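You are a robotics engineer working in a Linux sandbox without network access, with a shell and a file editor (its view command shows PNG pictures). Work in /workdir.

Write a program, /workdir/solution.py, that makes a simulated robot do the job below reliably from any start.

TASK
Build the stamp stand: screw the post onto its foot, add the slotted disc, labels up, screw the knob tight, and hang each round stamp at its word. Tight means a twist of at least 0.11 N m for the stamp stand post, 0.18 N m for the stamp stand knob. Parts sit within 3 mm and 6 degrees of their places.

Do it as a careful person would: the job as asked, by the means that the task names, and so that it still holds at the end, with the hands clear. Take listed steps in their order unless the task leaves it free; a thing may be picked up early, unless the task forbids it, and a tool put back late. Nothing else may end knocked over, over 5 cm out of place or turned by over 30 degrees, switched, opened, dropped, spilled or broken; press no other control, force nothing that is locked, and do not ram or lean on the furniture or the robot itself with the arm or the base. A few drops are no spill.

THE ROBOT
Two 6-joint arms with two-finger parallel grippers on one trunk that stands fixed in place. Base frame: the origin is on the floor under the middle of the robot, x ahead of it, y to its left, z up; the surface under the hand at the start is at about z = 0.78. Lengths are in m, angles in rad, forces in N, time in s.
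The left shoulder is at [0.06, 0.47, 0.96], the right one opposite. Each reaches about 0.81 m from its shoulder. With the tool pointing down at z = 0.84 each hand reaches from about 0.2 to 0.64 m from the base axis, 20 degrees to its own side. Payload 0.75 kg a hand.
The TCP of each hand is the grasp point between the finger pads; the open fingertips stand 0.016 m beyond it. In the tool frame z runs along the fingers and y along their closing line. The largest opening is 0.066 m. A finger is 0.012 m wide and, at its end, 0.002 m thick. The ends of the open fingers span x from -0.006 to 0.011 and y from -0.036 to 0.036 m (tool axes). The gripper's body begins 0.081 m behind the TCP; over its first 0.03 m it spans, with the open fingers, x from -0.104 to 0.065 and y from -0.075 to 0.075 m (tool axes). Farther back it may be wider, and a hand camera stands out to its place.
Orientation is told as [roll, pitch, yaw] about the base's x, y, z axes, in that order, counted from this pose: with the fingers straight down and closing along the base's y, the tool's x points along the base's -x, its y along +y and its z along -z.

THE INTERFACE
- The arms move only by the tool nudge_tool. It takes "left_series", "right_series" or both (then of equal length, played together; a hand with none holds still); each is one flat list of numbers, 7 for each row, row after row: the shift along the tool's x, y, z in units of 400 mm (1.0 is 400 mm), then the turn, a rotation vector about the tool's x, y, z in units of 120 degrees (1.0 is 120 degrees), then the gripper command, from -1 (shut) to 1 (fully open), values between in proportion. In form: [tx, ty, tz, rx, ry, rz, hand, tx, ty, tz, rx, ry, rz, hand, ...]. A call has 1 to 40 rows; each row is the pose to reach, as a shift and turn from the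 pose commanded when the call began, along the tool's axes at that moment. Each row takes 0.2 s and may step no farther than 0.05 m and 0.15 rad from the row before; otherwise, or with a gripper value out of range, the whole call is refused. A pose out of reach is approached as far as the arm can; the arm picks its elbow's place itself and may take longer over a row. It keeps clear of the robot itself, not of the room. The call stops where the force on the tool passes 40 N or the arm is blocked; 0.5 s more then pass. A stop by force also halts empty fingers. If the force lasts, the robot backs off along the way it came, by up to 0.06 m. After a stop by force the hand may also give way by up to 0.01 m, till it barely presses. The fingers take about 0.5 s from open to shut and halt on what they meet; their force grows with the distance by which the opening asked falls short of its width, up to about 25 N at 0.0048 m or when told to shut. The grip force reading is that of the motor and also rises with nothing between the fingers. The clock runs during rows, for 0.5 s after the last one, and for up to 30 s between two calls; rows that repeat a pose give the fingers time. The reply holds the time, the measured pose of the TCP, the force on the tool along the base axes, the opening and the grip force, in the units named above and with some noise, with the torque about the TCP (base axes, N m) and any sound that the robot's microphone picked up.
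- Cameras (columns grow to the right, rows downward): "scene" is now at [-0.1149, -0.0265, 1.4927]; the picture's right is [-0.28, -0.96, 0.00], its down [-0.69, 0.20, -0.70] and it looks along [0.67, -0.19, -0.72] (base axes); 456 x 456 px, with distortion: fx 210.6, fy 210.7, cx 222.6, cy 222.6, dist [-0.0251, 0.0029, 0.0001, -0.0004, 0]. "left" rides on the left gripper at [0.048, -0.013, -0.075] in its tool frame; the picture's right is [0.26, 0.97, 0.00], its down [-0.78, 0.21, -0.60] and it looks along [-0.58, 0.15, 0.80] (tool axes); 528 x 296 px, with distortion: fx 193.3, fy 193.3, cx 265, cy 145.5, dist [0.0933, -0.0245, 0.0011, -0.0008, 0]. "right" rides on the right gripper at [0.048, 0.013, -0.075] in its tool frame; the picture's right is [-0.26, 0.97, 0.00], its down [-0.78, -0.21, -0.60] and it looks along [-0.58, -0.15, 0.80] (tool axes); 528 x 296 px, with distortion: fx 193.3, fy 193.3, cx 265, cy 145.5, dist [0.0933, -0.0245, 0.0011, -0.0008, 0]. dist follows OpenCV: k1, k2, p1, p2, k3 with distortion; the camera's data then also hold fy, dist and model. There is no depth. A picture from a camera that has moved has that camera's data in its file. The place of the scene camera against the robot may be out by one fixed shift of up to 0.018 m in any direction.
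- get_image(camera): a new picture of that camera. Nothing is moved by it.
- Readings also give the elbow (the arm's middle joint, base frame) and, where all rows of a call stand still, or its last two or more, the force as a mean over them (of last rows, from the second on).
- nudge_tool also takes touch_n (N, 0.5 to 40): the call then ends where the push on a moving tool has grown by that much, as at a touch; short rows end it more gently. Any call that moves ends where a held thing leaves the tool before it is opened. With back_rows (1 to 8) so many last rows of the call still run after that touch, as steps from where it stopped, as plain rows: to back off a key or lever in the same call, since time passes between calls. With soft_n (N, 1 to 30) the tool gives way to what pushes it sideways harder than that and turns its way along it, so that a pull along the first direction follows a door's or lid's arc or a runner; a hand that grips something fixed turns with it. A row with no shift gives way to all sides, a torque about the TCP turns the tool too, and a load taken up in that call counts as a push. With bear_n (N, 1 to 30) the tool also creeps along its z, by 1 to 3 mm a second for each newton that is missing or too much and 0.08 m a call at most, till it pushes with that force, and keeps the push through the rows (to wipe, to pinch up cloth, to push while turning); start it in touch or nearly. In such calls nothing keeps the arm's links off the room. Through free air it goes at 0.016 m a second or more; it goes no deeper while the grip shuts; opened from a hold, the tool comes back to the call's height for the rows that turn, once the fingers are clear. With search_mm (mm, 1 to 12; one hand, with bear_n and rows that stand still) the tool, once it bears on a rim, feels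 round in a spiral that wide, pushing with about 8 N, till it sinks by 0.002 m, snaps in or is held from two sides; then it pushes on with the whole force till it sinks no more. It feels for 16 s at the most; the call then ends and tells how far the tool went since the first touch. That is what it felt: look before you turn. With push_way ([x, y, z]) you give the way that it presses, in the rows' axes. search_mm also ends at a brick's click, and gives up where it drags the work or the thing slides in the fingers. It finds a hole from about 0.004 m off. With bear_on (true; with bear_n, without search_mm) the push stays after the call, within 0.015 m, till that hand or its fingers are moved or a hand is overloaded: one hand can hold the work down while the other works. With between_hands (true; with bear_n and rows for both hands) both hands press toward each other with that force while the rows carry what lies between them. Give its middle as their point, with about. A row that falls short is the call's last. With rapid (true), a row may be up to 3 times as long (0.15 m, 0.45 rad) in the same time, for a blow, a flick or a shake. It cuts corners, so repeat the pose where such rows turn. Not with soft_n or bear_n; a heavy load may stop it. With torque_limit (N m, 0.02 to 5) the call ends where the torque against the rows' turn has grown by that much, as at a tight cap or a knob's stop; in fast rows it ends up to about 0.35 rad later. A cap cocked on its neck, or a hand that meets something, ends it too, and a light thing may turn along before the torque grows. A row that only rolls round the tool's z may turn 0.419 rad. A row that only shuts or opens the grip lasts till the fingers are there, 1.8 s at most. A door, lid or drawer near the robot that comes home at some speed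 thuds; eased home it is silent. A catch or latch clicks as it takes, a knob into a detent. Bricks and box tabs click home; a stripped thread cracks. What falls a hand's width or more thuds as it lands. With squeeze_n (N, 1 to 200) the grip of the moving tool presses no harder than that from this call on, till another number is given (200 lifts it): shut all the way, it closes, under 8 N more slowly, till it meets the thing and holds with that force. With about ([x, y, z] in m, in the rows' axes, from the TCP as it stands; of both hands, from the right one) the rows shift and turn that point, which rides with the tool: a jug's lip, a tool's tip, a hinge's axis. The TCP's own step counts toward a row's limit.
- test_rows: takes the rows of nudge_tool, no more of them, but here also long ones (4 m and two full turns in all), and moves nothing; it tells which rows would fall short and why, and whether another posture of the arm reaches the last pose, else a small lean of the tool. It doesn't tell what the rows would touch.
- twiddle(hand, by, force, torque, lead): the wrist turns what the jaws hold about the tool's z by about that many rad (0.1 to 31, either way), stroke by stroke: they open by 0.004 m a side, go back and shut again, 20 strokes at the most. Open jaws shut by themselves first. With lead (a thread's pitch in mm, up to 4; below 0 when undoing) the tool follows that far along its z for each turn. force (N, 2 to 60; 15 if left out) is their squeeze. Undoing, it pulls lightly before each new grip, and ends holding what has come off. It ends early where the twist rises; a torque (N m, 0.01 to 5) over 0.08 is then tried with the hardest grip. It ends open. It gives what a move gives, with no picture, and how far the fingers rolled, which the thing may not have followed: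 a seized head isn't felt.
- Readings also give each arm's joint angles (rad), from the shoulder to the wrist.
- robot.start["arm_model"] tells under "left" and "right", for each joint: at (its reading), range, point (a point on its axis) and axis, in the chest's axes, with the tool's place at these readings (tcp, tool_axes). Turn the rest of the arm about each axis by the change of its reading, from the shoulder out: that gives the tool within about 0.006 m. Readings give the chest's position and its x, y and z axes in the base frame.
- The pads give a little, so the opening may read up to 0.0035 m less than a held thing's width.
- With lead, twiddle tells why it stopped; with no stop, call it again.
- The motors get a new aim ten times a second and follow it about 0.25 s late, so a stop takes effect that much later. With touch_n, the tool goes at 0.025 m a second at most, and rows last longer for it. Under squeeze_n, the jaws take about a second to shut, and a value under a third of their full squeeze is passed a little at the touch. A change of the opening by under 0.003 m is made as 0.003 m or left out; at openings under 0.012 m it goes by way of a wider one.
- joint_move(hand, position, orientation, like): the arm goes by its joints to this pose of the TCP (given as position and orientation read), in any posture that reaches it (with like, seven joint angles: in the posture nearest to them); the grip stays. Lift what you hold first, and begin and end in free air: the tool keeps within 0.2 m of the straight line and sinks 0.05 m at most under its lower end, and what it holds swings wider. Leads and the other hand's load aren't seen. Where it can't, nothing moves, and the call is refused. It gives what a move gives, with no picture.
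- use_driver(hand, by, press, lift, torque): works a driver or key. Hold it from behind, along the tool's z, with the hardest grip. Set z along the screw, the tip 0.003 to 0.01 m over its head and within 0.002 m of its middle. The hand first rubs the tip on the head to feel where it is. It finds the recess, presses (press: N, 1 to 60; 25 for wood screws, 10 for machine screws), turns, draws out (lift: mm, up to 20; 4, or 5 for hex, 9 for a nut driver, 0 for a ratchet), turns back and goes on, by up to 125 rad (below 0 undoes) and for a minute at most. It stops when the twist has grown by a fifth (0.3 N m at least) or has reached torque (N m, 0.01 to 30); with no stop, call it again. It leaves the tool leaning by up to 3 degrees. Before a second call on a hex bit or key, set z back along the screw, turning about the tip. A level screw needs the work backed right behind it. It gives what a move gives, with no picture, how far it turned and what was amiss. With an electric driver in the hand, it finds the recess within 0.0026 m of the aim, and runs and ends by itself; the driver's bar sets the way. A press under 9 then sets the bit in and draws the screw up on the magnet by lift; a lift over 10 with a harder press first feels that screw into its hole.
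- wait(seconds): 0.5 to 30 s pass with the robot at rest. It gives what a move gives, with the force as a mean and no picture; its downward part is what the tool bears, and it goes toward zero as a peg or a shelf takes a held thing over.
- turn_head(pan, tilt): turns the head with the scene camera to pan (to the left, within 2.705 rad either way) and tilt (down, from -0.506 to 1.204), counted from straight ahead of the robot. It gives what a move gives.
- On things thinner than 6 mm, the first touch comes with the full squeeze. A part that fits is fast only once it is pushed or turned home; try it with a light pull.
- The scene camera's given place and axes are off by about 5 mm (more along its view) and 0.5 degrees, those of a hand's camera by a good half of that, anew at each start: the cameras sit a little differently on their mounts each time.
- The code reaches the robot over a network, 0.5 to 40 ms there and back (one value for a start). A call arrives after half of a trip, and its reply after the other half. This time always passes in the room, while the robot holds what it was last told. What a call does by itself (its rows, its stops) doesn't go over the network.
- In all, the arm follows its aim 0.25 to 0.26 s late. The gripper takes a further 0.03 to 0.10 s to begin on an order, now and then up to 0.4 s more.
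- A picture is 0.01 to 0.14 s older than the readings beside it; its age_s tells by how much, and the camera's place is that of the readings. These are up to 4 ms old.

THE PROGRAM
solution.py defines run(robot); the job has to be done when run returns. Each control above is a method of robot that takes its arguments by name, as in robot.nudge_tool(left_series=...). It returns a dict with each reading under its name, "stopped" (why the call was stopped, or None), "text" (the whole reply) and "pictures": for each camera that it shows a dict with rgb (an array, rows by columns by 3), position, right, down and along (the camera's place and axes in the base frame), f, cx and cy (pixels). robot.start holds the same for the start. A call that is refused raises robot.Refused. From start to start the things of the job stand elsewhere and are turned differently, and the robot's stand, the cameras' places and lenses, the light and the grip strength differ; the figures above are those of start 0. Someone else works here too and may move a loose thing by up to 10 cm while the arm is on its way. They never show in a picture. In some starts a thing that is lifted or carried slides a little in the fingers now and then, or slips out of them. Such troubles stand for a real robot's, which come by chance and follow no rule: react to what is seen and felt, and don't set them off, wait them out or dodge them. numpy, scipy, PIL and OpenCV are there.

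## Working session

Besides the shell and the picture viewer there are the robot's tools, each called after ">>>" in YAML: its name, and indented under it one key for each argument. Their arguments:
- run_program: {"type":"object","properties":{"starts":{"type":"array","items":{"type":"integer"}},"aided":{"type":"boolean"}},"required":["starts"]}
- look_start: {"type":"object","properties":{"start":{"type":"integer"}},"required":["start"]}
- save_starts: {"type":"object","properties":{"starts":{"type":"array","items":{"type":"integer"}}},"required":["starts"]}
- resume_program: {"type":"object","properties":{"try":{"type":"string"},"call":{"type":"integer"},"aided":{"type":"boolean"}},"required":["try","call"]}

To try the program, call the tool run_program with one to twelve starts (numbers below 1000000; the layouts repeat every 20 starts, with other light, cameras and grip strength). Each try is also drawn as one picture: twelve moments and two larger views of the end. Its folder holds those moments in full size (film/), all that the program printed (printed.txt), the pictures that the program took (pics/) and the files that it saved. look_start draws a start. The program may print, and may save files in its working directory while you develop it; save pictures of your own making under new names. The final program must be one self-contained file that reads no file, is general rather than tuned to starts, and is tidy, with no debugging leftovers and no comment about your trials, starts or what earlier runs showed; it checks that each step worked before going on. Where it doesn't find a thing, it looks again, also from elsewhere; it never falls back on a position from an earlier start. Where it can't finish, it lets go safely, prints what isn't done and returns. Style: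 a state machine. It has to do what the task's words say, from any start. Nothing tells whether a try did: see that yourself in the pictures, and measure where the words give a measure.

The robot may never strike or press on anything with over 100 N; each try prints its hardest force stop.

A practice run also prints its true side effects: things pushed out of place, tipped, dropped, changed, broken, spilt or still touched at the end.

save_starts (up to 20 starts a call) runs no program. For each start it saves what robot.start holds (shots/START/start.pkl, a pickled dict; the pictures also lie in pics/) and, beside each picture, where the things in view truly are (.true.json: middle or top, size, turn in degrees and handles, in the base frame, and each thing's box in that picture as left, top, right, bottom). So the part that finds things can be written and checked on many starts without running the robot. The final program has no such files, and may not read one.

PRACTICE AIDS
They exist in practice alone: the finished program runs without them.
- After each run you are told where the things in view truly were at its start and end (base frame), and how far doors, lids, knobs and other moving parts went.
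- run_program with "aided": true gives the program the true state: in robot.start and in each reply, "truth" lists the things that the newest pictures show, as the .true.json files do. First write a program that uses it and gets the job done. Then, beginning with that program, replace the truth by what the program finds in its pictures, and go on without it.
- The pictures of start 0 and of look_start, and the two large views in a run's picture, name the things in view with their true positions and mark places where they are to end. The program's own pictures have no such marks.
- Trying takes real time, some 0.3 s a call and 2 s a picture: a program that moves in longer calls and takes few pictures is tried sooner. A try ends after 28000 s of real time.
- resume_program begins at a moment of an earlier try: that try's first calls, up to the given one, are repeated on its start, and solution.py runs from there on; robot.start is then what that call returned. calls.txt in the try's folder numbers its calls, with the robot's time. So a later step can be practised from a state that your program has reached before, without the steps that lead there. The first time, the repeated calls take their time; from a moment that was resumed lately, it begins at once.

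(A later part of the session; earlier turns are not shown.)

```bash
cd /workdir; cat src/g_job.py
```

```text
from f_bench import *  # BUILD
# ---------------------------------------------------------------- the job

# What a part sits on, and three heights: of its seat over that part's base, of the stud's tip over
# the seat, and of the place over the seat where the part rests before it is screwed down.
Seat = collections.namedtuple("Seat", "base height stud rest")
SEATS = {"post": Seat("foot", 0.0225, 0.0118, 0.0048), "disc": Seat("post", 0.084, 0.032, 0.0),
         "knob": Seat("disc", 0.02, 0.012, 0.0075)}
TIGHT = {"post": (0.11, 0.18), "knob": (0.18, 0.25)}  # the twist asked, and the twist aimed at (N m)
ROLL_LIMIT = 2.7                  # of the wrist, either way
NECK_AT, HEAD_AT = 0.0675, 0.051  # a hung stamp's distance from the post, and its head's underside
ENTRY, LIFTED = 0.0355, 0.022     # a stamp goes into its slot from this far out, and this much raised
STAND_REACH = 0.135               # stamps that stand nearer to the post can be in the way
EASY = 2.5                        # the cost of a grasp that is not worth improving
PATIENCE = 6                      # failures after which a part is given up


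class State(enum.Enum):
    SURVEY = enum.auto()
    PLACE_POST = enum.auto()
    SCREW_POST = enum.auto()
    PLACE_DISC = enum.auto()
    PLACE_KNOB = enum.auto()
    SCREW_KNOB = enum.auto()
    READ_LABELS = enum.auto()
    HANG_STAMP = enum.auto()
    CHECK = enum.auto()
    RECOVER = enum.auto()
    SEARCH = enum.auto()
    STAND_UP = enum.auto()
    FINISH = enum.auto()
    END = enum.auto()


class Job:
    """The state machine. Each step records what it has achieved, and the next state follows from that."""

    def __init__(self, robot):
        self.robot = robot
        self.bench = Bench(robot)
        self.room, self.arms, self.arm = self.bench.room, self.bench.arms, self.bench.right
        self.places = self.room.places
        self.mounted, self.tight = set(), set()
        self.missing = set()  # parts to look for; the foot stands for the whole stand
        self.slots = {}       # the turn of each word's slot from the disc's x axis
        self.labels_read = self.neighbours_seen = self.checked = False
        self.part, self.trouble, self.failures = "foot", None, collections.Counter()
        self.state = State.SURVEY

    def run(self):
        steps = {
            State.SURVEY: self.survey,
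            State.PLACE_POST: lambda: self.place("post"),
            State.SCREW_POST: lambda: self.screw("post"),
            State.PLACE_DISC: self.place_disc,
            State.PLACE_KNOB: lambda: self.place("knob"),
            State.SCREW_KNOB: lambda: self.screw("knob"),
            State.READ_LABELS: self.read_labels,
            State.HANG_STAMP: self.hang_next,
            State.CHECK: self.check,
            State.RECOVER: self.recover,
            State.SEARCH: self.search,
            State.STAND_UP: self.stand_up,
            State.FINISH: self.finish,
        }
        while self.state is not State.END:
            checkpoint(self)  # BUILD
            try:
                steps[self.state]()
                self.state = self.next_state()
            except (Trouble, self.robot.Refused) as trouble:
                print(f"{self.state.name}: {trouble}")
                log("TROUBLE", trouble)  # BUILD
                self.state = self.state_after(trouble)
        self.report()

    def next_state(self):
        """The first step that is still to do."""
        if self.state is State.FINISH:
            return State.END
        for state, due in ((State.FINISH, any(map(self.given_up, ("foot", *SEATS)))),
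                           (State.SURVEY, not self.places),
                           (State.SEARCH, self.sought()),
                           (State.STAND_UP, self.fallen()),
                           (State.PLACE_POST, "post" not in self.mounted),
                           (State.SCREW_POST, "post" not in self.tight),
                           (State.PLACE_DISC, "disc" not in self.mounted),
                           (State.PLACE_KNOB, "knob" not in self.mounted),
                           (State.SCREW_KNOB, "knob" not in self.tight),
                           (State.READ_LABELS, not self.labels_read),
                           (State.HANG_STAMP, self.loose_stamps()),
                           (State.CHECK, not self.checked)):
            if due:
                return state
        return State.FINISH

    def state_after(self, trouble):
        """Notes a failure and what it puts in doubt."""
        if self.state is State.FINISH:
            return State.END
        self.trouble, self.neighbours_seen = trouble, False
        self.failures[self.part] += 1
        lost = trouble.name if isinstance(trouble, Lost) else None
        self.missing |= {lost} if lost in WORDS else {lost or self.part, "foot"}
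        return State.FINISH if self.state is State.RECOVER and self.given_up(self.part) else State.RECOVER

    def given_up(self, name):
        return self.failures[name] >= PATIENCE

    def sought(self):
        return [name for name in ("foot", *SEATS, *WORDS) if name in self.missing and not self.given_up(name)]

    def fallen(self):
        return [name for name, place in self.places.items() if lies(place) and not self.given_up(name)]

    def loose_stamps(self):
        return [word for word in WORDS if word not in self.mounted and not self.given_up(word)]

    def report(self):
        undone = [f"{called(name)} is not in its place" for name in (*SEATS, *WORDS) if name not in self.mounted]
        undone += [f"the {name} is not tight" for name in TIGHT if name not in self.tight]
        undone += [] if undone or self.checked else ["the last check"]
        print("Not done: " + "; ".join(undone) + "." if undone else "The stamp stand is built.")

    # ------------------------------------------------------------ where things belong

    def seat(self, name, raised=0.0):
        if name in WORDS:
            slot = self.places["disc"] @ frame(rot_z(self.slots[name]))
            return slot @ frame(None, (NECK_AT, 0, Disc.PLATE - HEAD_AT + raised))
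        return shifted(self.places[SEATS[name].base], (SEATS[name].height + raised) * UP)

    def goal(self, name):
        seat = self.seat(name)
        if name in WORDS:
            return Goal(seat, (ENTRY * seat[:3, 0] + LIFTED * UP, LIFTED * UP), ("disc",), yaw_of(seat))
        return Goal(seat, ((SEATS[name].stud + 0.015) * UP,), ("foot", "post", "disc"), care=3.0)

    def centre_stand(self, place):
        """Notes that the stand's axis runs through this place."""
        for name in {"foot"} | self.mounted - set(WORDS):
            self.places[name] = shifted(self.places[name], (place - self.places[name])[:3, 3] * [1, 1, 0])
        for word in self.mounted & set(WORDS):
            self.places[word] = self.seat(word)

    def locate_stand(self, view, name):
        """Corrects the place of the whole stand from one of its parts."""
        self.centre_stand(self.bench.locate(view, name))

    # ------------------------------------------------------------ getting a part into the hand

    def direct_grasp(self, name, limit=np.inf):
        return self.room.best_grasp(self.arm, name, Goal(self.places[name]), self.goal(name), limit=limit)

    def shift_aside(self, name, goals=(), keep_off=(), limit=np.inf):
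        """Stands the part where the right hand can take it well; tells whether there was such a place."""
        if name != "post":
            keep_off = (*keep_off, (self.places["foot"][:2, 3], STAND_REACH))
        return self.bench.shift(name, goals, keep_off, limit)

    def make_room(self, name):
        """Moves away the nearest stamp that stands close to this part, if there is one."""
        middle, radius = footprint(name, self.places[name])
        distances = {word: np.linalg.norm(self.places[word][:2, 3] - middle)
                     for word in self.loose_stamps() if word != name}
        return any(self.shift_aside(word, keep_off=[(middle, radius + 0.12)])
                   for word in sorted(distances, key=distances.get) if distances[word] < radius + 0.11)

    def take(self, name):
        """Gets the part into the right hand; returns the hand's pose for putting it in its place."""
        self.part = name
        if self.arm.held == name:
            cost, pose = self.room.best_yaw(self.arm, name, self.goal(name), self.arm.lean)
            if cost < np.inf:
                return pose
        if self.arm.held:
            self.bench.put_back(self.arm)
        for _ in range(5):
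            cost, poses = self.direct_grasp(name)
            log("take", name, cost, poses and 180 - np.degrees(tilt_of(poses[0])))  # BUILD
            if cost > EASY and self.shift_aside(name, [self.goal(name)], limit=cost - 1.5):
                cost, poses = self.direct_grasp(name)
            if poses:
                self.bench.pick(self.arm, name, poses[0], girth(name))
                return poses[1]
            if not self.make_room(name):
                break
        raise Trouble(f"there is no way to take {called(name)}")

    # ------------------------------------------------------------ building the stand

    def survey(self):
        self.bench.calibrate(self.bench.survey())
        if "foot" not in self.places or len(self.places) < 6:
            self.places.clear()
            raise Trouble("too few of the parts show")
        self.missing = set(SHAPES) - set(self.places)

    def in_the_way(self, name):
        """Whether the part would be hard to take with the disc above it."""
        if self.distance(name) > STAND_REACH:
            return False
        room = copy.copy(self.room)
        room.places = {**self.places, "disc": self.seat("disc")}
        return not room.best_grasp(self.arm, name, Goal(self.places[name]), limit=1.6)[1]

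    def place_disc(self):
        """The disc will hide the post, so the post is located first, from the pose that the hand will have."""
        self.part = "disc"
        for name in filter(self.in_the_way, ["knob", *self.loose_stamps()]):
            self.shift_aside(name)
        _, poses = self.room.best_grasp(self.arm, "disc", self.goal("disc"))
        if poses:
            self.arm.make_ready(girth("disc"))
            self.bench.travel(self.arm, shifted(poses[0], (SEATS["disc"].stud + 0.01) * UP))
            self.locate_stand(self.arm.look(), "post")
        self.place("disc")

    def look_in_hand(self, base):
        """Locates the held part in the fingers, and the stand by this part of it."""
        view = self.bench.check_hold(self.arm, strict=self.failures[self.part] < 2)
        if self.arm.held != "disc":
            self.locate_stand(view, base)

    def place(self, name):
        """Slides a part onto its stud, trying round about the first aim where it does not go on."""
        arm, (base, _, stud, rest) = self.arm, SEATS[name]
        pose = self.take(name)

        def hand(raised):
            return shifted(hand_for(pose, arm.hold, self.seat(name, raised)), offset)

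        def press_to(raised):
            """Lowers the part toward this height over its seat; returns how far it stays short, as felt and as seen."""
            arm.move(hand(raised), speed=SLOW / 2, free=False)
            felt = (arm.pose - hand(raised))[2, 3]
            self.look_in_hand(base)
            log("short", felt * 1000, (arm.pose @ arm.hold - self.seat(name, raised))[:3, 3] * 1000, arm.reply["right_ft_force"], truth(name, base))  # BUILD
            return felt, (arm.pose @ arm.hold - self.seat(name, raised))[2, 3]

        def goes_on():
            """Whether the part passes the stud's tip, and then comes to rest where it should."""
            felt, seen = press_to(stud - 0.005)
            if felt > 0.0022 or seen > 0.003:
                return False
            felt, seen = press_to(rest - 0.0045)
            return 0.0015 < felt < 0.0068 and seen < 0.0075 and apart(arm.pose @ arm.hold, self.seat(name)) < 0.004
        for offset in (0 * UP, *(0.0014 * spokes(np.array([0, 2, 4, 1, 3, 5]) * np.pi / 3 + self.failures[name])[0])):
            self.bench.travel(arm, hand(stud + 0.01))
            self.look_in_hand(base)
            arm.glide(hand(stud + 0.01), hand(stud + 0.002), 0.0007)
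            log("over", name, truth(name, base))  # BUILD
            if goes_on():
                break
        else:
            raise Trouble(f"the {name} does not go onto the stud")
        arm.ease_off()
        self.bench.let_go(arm, self.seat(name, rest))
        found = self.bench.locate(arm.look(), name)
        log("placed", truth(name, base))  # BUILD
        if apart(found, self.seat(name)) > 0.005 or (found - self.seat(name, rest))[2, 3] > 0.0035:
            raise Lost(name)
        self.mounted.add(name)
        self.tight.discard(name)

    def grip_to_turn(self, name, roll):
        """Grips the part on the tool's axis, the wrist rolled this far, and bears down on the stand."""
        arm = self.arm

        def hand():
            place = self.places[name]
            return grasp(name, place, arm.linkage.heading(place[:3, 3]) - roll, 0.0, off_axis=0.0)
        if not arm.bends_to(hand()) or arm.linkage.overreach(hand(), arm.FULL_REACH).any():
            raise Trouble("the stand is out of reach")
        arm.make_ready(girth(name))
        arm.regain_track()
        if np.linalg.norm((arm.pose - hand())[:3, 3]) < 0.01:
            arm.roll(roll - arm.angles[5])
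        else:
            self.bench.travel(arm, backed_off(hand()))
            self.locate_stand(arm.look(), name)
        arm.move(hand(), speed=SLOW)
        self.locate_stand(arm.look(), name)
        arm.settle(hand(), 0.001)
        self.bench.close_on(arm, name)
        arm.bear_down(0.0035)

    def gap(self, name):
        return (self.places[name] - self.seat(name))[2, 3]

    def run_down(self, name):
        """One long stroke, slower near the seat; tells whether the twist rose."""
        step = 0.41 if self.gap(name) > 0.002 else 0.2
        stopped = self.arm.roll(ROLL_LIMIT - self.arm.angles[5], step, torque_limit=0.1)
        log("stroke", step, bool(stopped), self.arm.angles[5], self.arm.twist(), self.arm.reply["right_ft_force"], truth(name, "foot", "disc"))  # BUILD
        return bool(stopped)

    def tighten(self, name):
        """Turns on in short steps till the twist is ample, or stays enough as the fingers slide; returns the twists."""
        (asked, aim), twists = TIGHT[name], []
        while len(twists) < 8 or len(twists) < 30 and max(twists[-6:]) > 0.07:
            self.arm.roll(0.06)
            twists.append(self.arm.twist(3))
            log("tighten", twists[-1], truth(name, "foot", "disc"))  # BUILD
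            ample = twists[-1] > aim + 0.05 or sum(twists[-2:]) > 2 * aim
            if ample or len(twists) >= 14 and np.mean(twists[len(twists) // 2:]) > asked + 0.4 / len(twists):
                self.tight.add(name)
                break
        return twists

    def screw(self, name):
        """Runs the part down in long strokes, then tightens it."""
        arm, self.part, seated = self.arm, name, False
        for _ in range(14):
            self.grip_to_turn(name, -1.5 if seated else -ROLL_LIMIT)
            seated = self.tighten(name)[-1] > 0.07 if seated else self.run_down(name)
            arm.ease_off()
            arm.release()
            if name in self.tight:
                break
        else:
            raise Trouble(f"the {name} does not come tight")
        arm.back_off(HOVER)
        view = arm.look()
        self.locate_stand(view, name)
        self.locate_stand(view, SEATS[name].base)
        log("gap", self.gap(name) * 1000, truth(name, "foot", "disc"))  # BUILD
        if self.gap(name) > 0.003:
            self.tight.remove(name)
            raise Trouble(f"the {name} is not down on its seat")

    # ------------------------------------------------------------ hanging the stamps

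    def views_of_disc(self):
        self.part = "disc"
        return self.bench.views_round(self.places["disc"][:3, 3], 0.0, 0.2)

    def read_labels(self):
        """Matches the labels to the stamps by their colours."""
        sights = []
        for view in self.views_of_disc():
            self.locate_stand(view, "disc")
            sights.append(sight_of(view, "disc", self.places["disc"], CLOSE_UP, 0.002))
        likeness = label_colours(sights)
        labels, words = linear_sum_assignment(-likeness)
        log("labels", [WORDS[k] for k in words], likeness[labels, words])  # BUILD
        if np.sort(likeness[labels, words])[1] < 0.15:
            raise Trouble("the labels are not clear")
        self.slots = {WORDS[word]: label * np.pi / 5 for label, word in zip(labels, words)}
        self.centre_stand(self.places["disc"])
        self.labels_read = True

    def hang_next(self):
        """Hangs a stamp: first those close to the stand, then those that are easy to take."""
        self.checked = False
        words = sorted(self.loose_stamps(), key=lambda word: (self.failures[word], self.distance(word)))
        begun = (word for word in words if word == self.arm.held or hangs(word, self.places[word]))
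        easy = (word for word in words if self.distance(word) < STAND_REACH and not self.failures[word]
                or self.direct_grasp(word, EASY)[1])
        self.part = word = next(itertools.chain(begun, easy, words))
        if word == self.arm.held or not hangs(word, self.places[word]):
            self.thread_in(word)
        else:
            self.grip_hanging(word)
        for attempt in range(3):
            if attempt:
                self.grip_hanging(word)
            if self.seat_stamp(word):
                return self.mounted.add(word)
        raise Trouble(f"the {word} stamp does not stay at the end of its slot")

    def distance(self, name):
        return apart(self.places[name], self.places["foot"]) if name in self.places else 0.0

    def hand_at_slot(self, pose, out, raised):
        """The pose, turned as the given one, that holds the stamp this far out from its seat and raised."""
        seat = self.seat(self.arm.held, raised)
        return hand_for(pose, self.arm.hold, shifted(seat, out * seat[:3, 0]))

    def thread_in(self, word):
        """Takes the stamp and slides its neck into its slot."""
        pose = self.take(word)
        self.bench.travel(self.arm, self.bench.aloft(self.arm, self.hand_at_slot(pose, ENTRY, LIFTED)))
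        self.look_in_hand("disc")
        self.bench.travel(self.arm, self.hand_at_slot(pose, ENTRY, LIFTED))
        self.look_in_hand("disc")
        entry, mouth, end = (self.hand_at_slot(pose, out, LIFTED) for out in (ENTRY, 0.0235, 0.0))
        self.arm.glide(entry, mouth, 0.001)
        self.arm.move(end, speed=SLOW / 2, free=False)
        log("in", between(self.seat(word), self.arm.pose @ self.arm.hold)[:3] * 1000, truth(word, "disc"))  # BUILD

    def grip_hanging(self, word):
        goal = Goal(self.places[word], touching=("disc",), facing=yaw_of(self.seat(word)))
        cost, poses = self.room.best_grasp(self.arm, word, goal)
        if not poses:
            raise Trouble(f"there is no way to take the hanging {word} stamp")
        self.bench.grip(self.arm, word, poses[0], girth(word))

    def seat_stamp(self, word):
        """Lowers the held stamp at the end of its slot and lets go; tells whether it hangs well."""
        arm = self.arm
        arm.move(*(self.hand_at_slot(arm.pose, -0.0015, raised) for raised in (0.003, -0.001)),
                 speed=SLOW / 2, free=False)
        self.bench.let_go(arm, self.seat(word))
        view = arm.look()
        found = self.bench.locate(view, word)
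        self.locate_stand(view, "disc")
        miss = between(self.seat(word), found)[:3]
        log("hung", word, miss * 1000, truth(word, "disc"))  # BUILD
        return miss[0] < 0.0018 and np.linalg.norm(miss) < 0.0035

    def check(self):
        """Looks at the finished stand from all sides."""
        views = self.views_of_disc()
        for view in views:
            self.locate_stand(view, "disc")
        for name in sorted(self.mounted - {"post", "disc"}):
            if self.bench.astray(views, name, 0.0025):
                self.part = name
                raise Lost(name)
        self.checked = True

    # ------------------------------------------------------------ when something has gone wrong

    def recover(self):
        """Raises the hands, and empties them unless it is only the stand that has to be found again."""
        only_stand = isinstance(self.trouble, Lost) and self.trouble.name in ("foot", "disc")
        for arm in self.arms:
            self.withdraw(arm)
            if arm.held and (arm.held == "disc" or not only_stand):
                self.bench.put_back(arm)
                self.withdraw(arm)

    def withdraw(self, arm):
        """Takes the hand up clear of all parts, noting the loss of what it held."""
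        arm.rest(1.0)
        if arm.held:
            arm.set_opening(0.0)
            if not arm.grips:
                self.missing.add(arm.held)
                if arm.opening > 0.003:
                    self.bench.lower_slipped(arm)
                else:
                    self.places[arm.held], arm.held = standing(arm.pose[:2, 3]), None
        if arm.held in WORDS and "disc" in self.mounted:
            stamp = arm.pose @ arm.hold
            out = (stamp - self.places["disc"])[:3, 3] * [1, 1, 0]
            if stamp[2, 3] < self.places["disc"][2, 3] and np.linalg.norm(out) < NECK_AT + ENTRY - 0.004:
                arm.push(unit(out) * (NECK_AT + ENTRY) - out)
        if not arm.held and arm.aimed_opening == 0:
            arm.set_opening(min(arm.opening + 0.012, FULL_OPENING))
        if self.bench.aloft(arm, arm.pose)[2, 3] > arm.pose[2, 3] + 0.002:
            arm.push(HOVER * (UP if arm.held else -arm.pose[:3, 2]))
            arm.regain_track()
            arm.move(self.bench.aloft(arm, arm.pose))

    def search(self):
        """Looks for a missing part: round where it was, then farther round, then all over the desk."""
        self.part = name = self.sought()[0]
        last = self.places.get("disc" if name == "foot" and "disc" in self.mounted else name, self.places["foot"])
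        views = []
        for radius in (0.0, 0.12, None):
            views += self.bench.survey() if radius is None else self.bench.views_round(last[:3, 3], radius, 0.28)
            if name != "foot" and not self.neighbours_seen:
                self.see_to_neighbours(last, views)
            if self.find_stand(views) if name == "foot" else self.find_part(name, views):
                return self.missing.remove(name)
        print(f"There is no sign of {called(name)}.")
        self.failures[name] = PATIENCE
        if name in WORDS:
            self.places.pop(name, None)

    def see_to_neighbours(self, place, views):
        """Notes the loose parts round this place that have been knocked over or away."""
        for name in sorted(set(self.places) - self.mounted - self.missing - {"foot"}):
            if apart(self.places[name], place) < 0.2 and self.bench.astray(views, name, 0.005):
                self.missing.add(name)
        self.neighbours_seen = True

    def find_stand(self, views):
        """Finds the stand by its topmost part that shows; parts that should be above that are then missing."""
        self.labels_read = False
        heights = {"knob": self.places["knob"][2, 3] if "knob" in self.mounted else None,
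                   "disc": self.seat("disc")[2, 3] if "post" in self.tight else None, "foot": DESK_Z}
        for name, height in heights.items():
            merit, place, _ = find(name, views, Plan(), base=height) if height else (0.0, None, [])
            log("stand by", name, merit, place is not None and place[:3, 3], truth(name))  # BUILD
            if merit > CONVINCING:
                break
        else:
            return False
        if name == "foot":
            self.missing |= self.mounted - {"post"}
        elif name == "disc":
            self.places["disc"] = place
            self.mounted.add("disc")
            self.missing = self.missing - {"disc"} | self.mounted & {"knob"}
        else:
            self.missing -= {"disc", "knob"}
        self.centre_stand(place)
        return True

    def find_part(self, name, views):
        """Finds a part on the stand or on the desk. A stamp on the stand is left to be seated again."""
        self.mounted.discard(name)
        if self.slots if name in WORDS else name == "post" or SEATS[name].base in self.mounted:
            way = np.array([0.012, 0, 0] if name in WORDS else [0, 0, SEATS[name].rest])
            merit, place = likeliest(*(confirm(name, views, self.seat(name) @ frame(None, way * share), CLOSE_UP)
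                                       for share in (0, 0.5, 1)))
            log("on stand", name, merit, truth(name))  # BUILD
            if merit > (CONVINCING if name in WORDS else CERTAIN):
                self.places[name] = standing(place[:2, 3], place[2, 3], yaw_of(place))
                self.mounted |= {name} - set(WORDS)
                return True
        place = self.bench.find_on_desk(name, views, self.missing - {"foot"})
        if place is not None:
            self.places[name] = place
        return place is not None

    def stand_up(self):
        """Stands up the parts that have fallen over, making room round them where that is needed."""
        if self.arm.held:
            self.bench.put_back(self.arm)
        for _ in range(5 * len(self.fallen())):
            fallen = self.fallen()
            self.part = fallen[0]
            if not any(map(self.shift_aside, fallen)) and not any(map(self.make_room, fallen)):
                break
            if not self.fallen():
                return
        raise Trouble(f"there is no way to stand up {called(self.part)}")

    def finish(self):
        for arm in self.arms:
            self.withdraw(arm)
            if arm.held:
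                self.bench.put_back(arm)
        for arm in self.arms:
            self.bench.park(arm)


def run(robot):
    Job(robot).run()
```

```bash
cd /workdir; cat src/a_base.py src/d_arm.py
```

```text
"""Builds the stamp stand: post on the foot, slotted disc, knob, and ten stamps at their words.

The parts are found by colour and located by fitting their outlines to the hand cameras'
pictures. The same fits calibrate both arms. A state machine (class Job) does the steps.
"""
import collections
import copy
import enum
import functools
import itertools

import cv2
import numpy as np
from scipy.optimize import linear_sum_assignment

from devlog import log, truth, checkpoint  # BUILD

DESK_Z = 0.78
UP = np.array([0.0, 0.0, 1.0])


# ---------------------------------------------------------------- rigid motions

def rot(vector):
    """Rotation matrix of a rotation vector."""
    return cv2.Rodrigues(np.asarray(vector, float))[0]


def rot_y(angle):
    return rot([0, angle, 0])


def rot_z(angle):
    return rot([0, 0, angle])


def rotvec(R):
    """Rotation vector of a rotation matrix."""
    v = np.array([R[2, 1] - R[1, 2], R[0, 2] - R[2, 0], R[1, 0] - R[0, 1]]) / 2
    return v if np.trace(R) > 2.9999 else cv2.Rodrigues(np.ascontiguousarray(R))[0].ravel()


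def frame(R=None, p=(0, 0, 0)):
    M = np.eye(4)
    if R is not None:
        M[:3, :3] = R
    M[:3, 3] = p
    return M


def inverse(M):
    return frame(M[:3, :3].T, -M[:3, :3].T @ M[:3, 3])


def apply(M, points):
    return points @ M[:3, :3].T + M[:3, 3]


def nudge(x):
    """Frame of a shift x[:3] and a turn x[3:]."""
    return frame(rot(x[3:]), x[:3])


def between(A, B):
    """Shift and turn from frame A to frame B, along A's axes."""
    D = inverse(A) @ B
    return np.r_[D[:3, 3], rotvec(D[:3, :3])]


def shifted(M, by):
    return frame(M[:3, :3], M[:3, 3] + by)


def at_height(M, z):
    return frame(M[:3, :3], [M[0, 3], M[1, 3], z])


def unit(v):
    return v / (np.linalg.norm(v, axis=-1, keepdims=True) + 1e-12)


def wrap(angle):
    return (angle + np.pi) % (2 * np.pi) - np.pi


def turn_onto(a, b):
    """The least rotation that takes the direction a to the direction b."""
    axis = np.cross(a, b)
    return rot(unit(axis) * np.arctan2(np.linalg.norm(axis), a @ b))


def tilt_of(M):
    return np.arccos(np.clip(M[2, 2], -1, 1))


def yaw_of(M):
    return np.arctan2(M[1, 0], M[0, 0])


def apart(A, B):
    """Level distance between two frames."""
    return np.linalg.norm(A[:2, 3] - B[:2, 3])


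def standing(xy, z=DESK_Z, yaw=0.0):
    return frame(rot_z(yaw), [xy[0], xy[1], z])


def tool_pose(p, yaw, lean=0.0):
    """Fingers down, the hand's camera looking toward yaw, the fingertips leaning that way."""
    return frame(rot_z(yaw) @ rot_y(np.pi - lean), p)


def blend(A, B, share):
    return A @ nudge(between(A, B) * share)


# ---------------------------------------------------------------- arm geometry

class Linkage:
    """Waist, shoulder, elbow, forearm roll, wrist pitch and wrist roll of one arm."""
    UPPER_ARM = np.array([0.05955, 0.0, 0.3])
    FOREARM = 0.3
    HAND = 0.2
    AXES = (2, 1, 1, 2, 1, 2)
    # The ranges that plans keep to. They leave out the straight wrist, where the forearm would spin round.
    LOW = np.array([-3.0, -1.7, 0.16, -1.3, 0.35, -2.95])
    HIGH = np.array([3.0, 1.17, 3.0, 1.3, 2.14, 2.95])
    STRAIGHT = 0.12

    def __init__(self, shoulder):
        self.base = frame(None, shoulder)

    def chain(self, q):
        """The tool's frame, and each joint's axis and a point on it."""
        links = (0 * UP, self.UPPER_ARM, self.FOREARM * UP, 0 * UP, 0 * UP, self.HAND * UP)
        R, p, axes, points = self.base[:3, :3], self.base[:3, 3], [], []
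        for angle, axis, link in zip(q, self.AXES, links):
            axes.append(R[:, axis])
            points.append(p)
            R = R @ (rot_y(angle) if axis == 1 else rot_z(angle))
            p = p + R @ link
        return frame(R, p), np.array(axes), np.array(points)

    def pose(self, q):
        return self.chain(q)[0]

    def angles(self, M):
        """Joint angles for a tool frame, the elbow up; the arm is stretched if that is too far."""
        M = inverse(self.base) @ M
        w = M[:3, 3] - self.HAND * M[:3, 2]
        upper, bend = np.linalg.norm(self.UPPER_ARM), np.arctan2(*self.UPPER_ARM[::2])
        cos = (w @ w - upper ** 2 - self.FOREARM ** 2) / (2 * upper * self.FOREARM)
        elbow = np.arccos(np.clip(cos, -1, 1))
        shoulder = np.arctan2(np.hypot(w[0], w[1]), w[2]) - np.arctan2(
            self.FOREARM * np.sin(elbow), upper + self.FOREARM * np.cos(elbow))
        waist = np.arctan2(w[1], w[0])
        W = (rot_z(waist) @ rot_y(shoulder + elbow)).T @ M[:3, :3]
        return np.array([waist, shoulder - bend, elbow + bend, np.arctan2(W[1, 2], W[0, 2]),
                         np.arccos(np.clip(W[2, 2], -1, 1)), np.arctan2(W[2, 1], -W[2, 0])])

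    def within_limits(self, q):
        return bool(np.all(q > self.LOW) and np.all(q < self.HIGH))

    def overreach(self, M, reach):
        """The level shift toward the shoulder that brings the wrist within this reach."""
        wrist = M[:3, 3] - self.HAND * M[:3, 2] - self.base[:3, 3]
        level = np.linalg.norm(wrist[:2])
        excess = level - np.sqrt(max(reach ** 2 - wrist[2] ** 2, 0))
        return -max(excess, 0) * np.r_[wrist[:2] / level, 0]

    def gravity(self, q):
        """The torque of the arm's own weight on each joint."""
        tool, axes, points = self.chain(q)
        masses = ((0.8, (points[1] + points[2]) / 2, 2), (0.8, (points[2] + points[4]) / 2, 4),
                  (0.75, apply(tool, np.array([-0.01, 0, -0.11])), 6))
        return sum((np.cross(middle - points, -9.81 * mass * UP) * axes).sum(1) * (np.arange(6) < borne_by)
                   for mass, middle, borne_by in masses)

    def heading(self, p):
        return np.arctan2(p[1] - self.base[1, 3], p[0] - self.base[0, 3])


def read_pose(reply, side):
    roll, pitch, yaw = reply[side + "_orientation"]
    R = rot_z(yaw) @ rot_y(pitch) @ rot([roll, 0, 0]) @ rot_y(np.pi)
    return frame(R, reply[side + "_position"])
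from c_find import *  # BUILD
# ---------------------------------------------------------------- moving an arm

FULL_OPENING = 0.066
GAPE = 0.011             # how much wider than a part the fingers open to go round it
FAST, SLOW = 0.17, 0.05  # m/s


class Trouble(Exception):
    """A step did not go as planned."""


class Arm:
    """One arm. Poses given to it are true ones; it allows for its errors, sag and friction."""
    ROW_TIME = 0.2
    EASY_REACH, FULL_REACH = 0.585, 0.593  # from the shoulder to the wrist
    # A joint rests off its aim by its sag, and trails it by its friction: rad, and rad per N m of weight.
    SAG = np.array([[0, 7, 6.6, 0, 0, 0], [0, 2.2, 0, 22, 5, 0]]) / 1000
    FRICTION = np.array([[2, 6.5, 7.3, 0.8, 1.5, 2], [0, 2.1, 0, 0, 0, 0]]) / 1000
    LEVERS = np.array([0.45, 0.45, 0.35, 0.2, 0.2, 0.07])  # m at the work per rad
    ASTRAY = 0.018                                         # how far a move may end from its aim

    def __init__(self, robot, side):
        self.robot, self.side = robot, side
        mirror = -1 if side == "left" else 1
        self.signs = np.array([mirror, 1, 1, mirror, 1, mirror])  # of the joints' readings
        shoulder = [0.06, -0.47 * mirror, 0.96]
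        self.nominal, self.linkage = Linkage(shoulder), Linkage(shoulder)
        picture = robot.start["pictures"][side]
        u, _, v = np.linalg.svd(np.array([picture["right"], picture["down"], picture["along"]]).T)
        self.given_mount = inverse(read_pose(robot.start, side)) @ frame(u @ v, picture["position"])
        self.set_errors(np.zeros(18))
        self.light = None
        self.held = None                    # the part in the fingers
        self.hold = self.first_hold = None  # its frame in the tool's, now and when it was gripped
        self.width, self.aimed_opening = 0.0, FULL_OPENING
        self.lag = {-1: np.zeros(6), 1: np.zeros(6)}  # learnt rest of each joint's error, by its way
        self.read(robot.start)
        self.lose_track()

    def set_errors(self, errors):
        self.errors, self.offsets = errors, errors[:6]
        self.linkage.base = self.nominal.base @ nudge(errors[6:12])
        self.mount = self.given_mount @ nudge(errors[12:])

    def read(self, reply):
        """Takes the joint angles that best suit both the joints' and the tool's readings."""
        self.reply = reply
        angles = np.delete(reply[self.side + "_joint angles"], 2) * self.signs
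        tool, axes, points = self.nominal.chain(angles)
        measured = read_pose(reply, self.side)
        J = np.vstack([np.cross(axes, tool[:3, 3] - points).T / 0.0001, axes.T / 0.001, np.eye(6) / 0.0005])
        error = np.r_[(measured - tool)[:3, 3] / 0.0001, rotvec(measured[:3, :3] @ tool[:3, :3].T) / 0.001, np.zeros(6)]
        self.angles = angles + np.linalg.lstsq(J, error, rcond=None)[0]
        self.opening = reply[self.side + "_opening"]

    def pose_at(self, angles):
        return self.linkage.pose(angles + self.offsets)

    def angles_for(self, pose):
        return self.linkage.angles(pose) - self.offsets

    @property
    def pose(self):
        return self.pose_at(self.angles)

    @property
    def lean(self):
        """The hand's lean while the held part is upright."""
        return np.arctan2(-self.hold[0, 2], -self.hold[2, 2])

    @property
    def grips(self):
        return -0.005 < self.opening - self.width < 0.002

    def reaches(self, pose):
        return self.bends_to(pose) and not self.linkage.overreach(pose, self.EASY_REACH).any()

    def bends_to(self, pose):
        return self.linkage.within_limits(self.angles_for(pose))

    def drawn_in(self, pose):
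        return shifted(pose, self.linkage.overreach(pose, self.FULL_REACH))

    def view_pose(self, target, yaw, lean, distance):
        """A pose that shows the target just above the fingertips, leaning more where the reach asks it."""
        heading = self.linkage.heading(target)
        eye_to_target = self.mount[:3, 3] + distance * unit(np.array([-0.23, 0, 1]))
        for extra in np.radians(np.arange(0, 51, 5)):
            R = rot(-extra * spokes(heading)[1]) @ tool_pose(target, yaw, lean)[:3, :3]
            pose = frame(R, target - R @ eye_to_target)
            if self.reaches(pose):
                return pose
        return None

    def look(self):
        return View(self.robot.get_image(camera=self.side)["pictures"][self.side], self)

    def aim(self, angles, ways):
        """The command that brings the joints to these angles, each moving its way (-1, 0 or 1)."""
        weight = self.nominal.gravity(angles)
        lag = (self.lag[1] * (1 + ways) + self.lag[-1] * (1 - ways)) / 2
        sag, friction = self.SAG[0] + self.SAG[1] * weight, self.FRICTION[0] + self.FRICTION[1] * abs(weight)
        return self.nominal.pose(angles - sag - lag + ways * friction)

    def lose_track(self):
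        """After a call that moved the robot's aim by itself, that aim is only roughly known."""
        self.command, self.tracking = self.aim(self.angles, np.zeros(6)), False

    def regain_track(self):
        """Gives the robot an absolute aim again, in the usual posture; to be called in free air."""
        if not self.tracking:
            self.command = self.aim(self.angles, np.zeros(6))
            R = self.command[:3, :3] @ rot_y(np.pi)
            turn = np.array([np.arctan2(R[2, 1], R[2, 2]), -np.arcsin(R[2, 0]), np.arctan2(R[1, 0], R[0, 0])])
            posture = np.insert(self.nominal.angles(self.command) * self.signs, 2, 0.0)
            try:
                self.read(self.robot.joint_move(hand=self.side, position=self.command[:3, 3].tolist(),
                                                orientation=turn.tolist(), like=posture.tolist()))
                self.tracking = True
            except self.robot.Refused as refusal:
                print(f"The {self.side} arm goes on with a rough aim: {refusal}")

    def send(self, commands, **options):
        """Plays commanded poses as rows; returns why the robot stopped, or None."""
        rows, last = [], self.command
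        for command in commands:
            step = between(last, command)
            count = int(max(np.linalg.norm(step[:3]) / 0.049, np.linalg.norm(step[3:]) / 0.147)) + 1
            rows += [blend(last, command, (k + 1) / count) for k in range(count)]
            last = command
        return self.play(rows, **options)

    def play(self, rows, **options):
        grip = float(np.clip(2 * self.aimed_opening / FULL_OPENING - 1, -1, 1))
        units = np.array([0.4] * 3 + [np.radians(120)] * 3)
        for start in range(0, len(rows), 40):
            part = rows[start:start + 40]
            series = [float(x) for row in part for x in (*between(self.command, row) / units, grip)]
            self.read(self.robot.nudge_tool(**{self.side + "_series": series}, **options))
            self.command = part[-1]
            if self.reply["stopped"] or "out of reach" in self.reply["text"]:
                self.lose_track()
                return self.reply["stopped"] or "a pose is out of reach"
        return None

    def leg(self, start, end, speed):
        """Poses along a straight leg, eased at its ends; the wrist rolls the way that it can."""
        def split(M):
            tilt = turn_onto(-UP, M[:3, 2])
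            yaw = yaw_of(tilt.T @ M[:3, :3] @ rot_y(np.pi))
            heading = self.linkage.heading(M[:3, 3])
            return np.r_[M[:3, 3], rotvec(tilt), heading + wrap(yaw - heading)]
        a, b = split(start), split(end)
        seconds = max(np.linalg.norm((b - a)[:3]) / speed, np.linalg.norm((b - a)[3:]) / (3.2 * speed))
        count = int(np.ceil(seconds / self.ROW_TIME + 0.7))
        t = np.arange(1, count + 1) / count
        shares = t - 0.35 * np.sin(2 * np.pi * t) / (2 * np.pi)
        return [self.drawn_in(frame(rot(x[3:6]) @ rot_z(x[6]) @ rot_y(np.pi), x[:3]))
                for x in a + shares[:, None] * (b - a)]

    def follow(self, poses, free):
        """Takes the tool through these poses, one a row; in free air it learns from the result."""
        commands, ways, last = [], np.zeros(6), self.angles
        for pose in poses:
            angles = self.angles_for(pose)
            if angles[4] < min(Linkage.STRAIGHT, self.angles[4] - 0.01):
                raise Trouble(f"the {self.side} wrist would have to straighten")
            ways = np.where(abs(angles - last) * self.LEVERS > 0.00012, np.sign(angles - last), ways)
            commands.append(self.aim(angles, ways))
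            last = angles
        stopped = self.send(commands + [commands[-1], self.aim(last, ways * [1, 0, 0, 1, 1, 1])])
        log("arrival", (abs(self.angles - last) * self.LEVERS).max() * 1000) if (abs(self.angles - last) * self.LEVERS).max() > 0.007 else 0  # BUILD
        if stopped or (abs(self.angles - last) * self.LEVERS).max() > self.ASTRAY:
            self.lose_track()
            raise Trouble(f"the {self.side} hand has not arrived: {stopped or 'it is off its way'}")
        if free and self.tracking:
            gain = 0.6 if len(poses) < 8 else 0.25
            for way, lag in self.lag.items():
                lag += gain * np.clip(self.angles - last, -0.004, 0.004) * (ways == way)
                np.clip(lag, -0.012, 0.012, out=lag)

    def move(self, *poses, speed=FAST, free=True):
        path, start = [], self.pose
        for pose in poses:
            path += self.leg(start, pose, speed)
            start = pose
        self.follow(path, free)

    def miss(self, pose):
        error = between(pose, self.pose)
        return max(np.linalg.norm(error[:3]), 0.08 * np.linalg.norm(error[3:]))

    def settle(self, pose, tolerance=0.0006):
        """Corrects the tool's pose in free air until it is this close."""
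        for _ in range(5):
            if self.miss(pose) < tolerance:
                break
            self.move(pose, speed=SLOW)

    def glide(self, start, end, tolerance):
        """Runs from start to end, again until it arrives no more than this to the side."""
        way = unit((end - start)[:3, 3])
        for attempt in range(4):
            if attempt or self.miss(start) > 0.004:
                self.move(start, speed=SLOW)
            for share in (0.55, 1.0):
                self.move(blend(start, end, share), speed=SLOW)
            if np.linalg.norm(np.cross(way, (self.pose - end)[:3, 3] * [1, 1, 0])) < tolerance * (1 + attempt / 4):
                break
        log("glide", attempt, (self.pose - end)[:3, 3] * 1000)  # BUILD

    def bear_down(self, depth):
        """Presses on what the tool rests on, by aiming this far below it."""
        angles = self.angles_for(shifted(self.pose, -depth * UP))
        self.send([self.aim(angles, np.sign(angles - self.angles) * [0, 1, 1, 0, 0, 0])])

    def touch_down(self, depth):
        """Lowers the tool in short steps till it stays behind, which shows that its load rests on something."""
        start = self.pose
        for drop in np.arange(0.003, depth, 0.003):
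            self.move(shifted(start, -drop * UP), speed=SLOW, free=False)
            log("down", drop * 1000, ((self.pose - start)[2, 3] + drop) * 1000)  # BUILD
            if (self.pose - start)[2, 3] + drop > 0.0025:
                return self.ease_off()
        raise Trouble(f"{called(self.held)} does not come to rest")

    def ease_off(self):
        self.send([self.aim(self.angles, np.zeros(6)) if self.tracking else shifted(self.command, 0.003 * UP)])

    def make_ready(self, width):
        """With the next move the fingers open to go round something this wide."""
        self.width, self.aimed_opening = width, width + GAPE

    def set_opening(self, opening):
        self.aimed_opening = opening
        self.send([self.command])

    def release(self):
        self.set_opening(self.width + GAPE)

    def roll(self, angle, step=0.41, **options):
        """Rolls the tool about its own axis, by step rad a row at most; returns why it stopped."""
        count = int(abs(angle) / step) + 1
        return self.play([self.command @ frame(rot_z(angle * (k + 1) / count)) for k in range(count)], **options)

    def push(self, step):
        """Shifts the tool by a short step, also where the robot's aim is only roughly known."""
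        goal = shifted(self.pose, step)
        if self.tracking:
            self.move(goal, speed=SLOW * 1.5)
        else:
            step = self.drawn_in(goal)[:3, 3] - self.pose[:3, 3]
            self.send([shifted(self.command, step * share) for share in (0.15, 0.4, 0.7, 1, 1)])

    def back_off(self, distance):
        self.push(-distance * self.pose[:3, 2])

    def rest(self, seconds):
        self.read(self.robot.wait(seconds=seconds))

    def twist(self, readings=1):
        """The mean torque (N m) with which the hand turns its work clockwise."""
        moments = [self.reply[self.side + "_moment"][2]]
        while len(moments) < readings:
            self.rest(0.5)
            moments.append(self.reply[self.side + "_moment"][2])
        return np.mean(moments)
```

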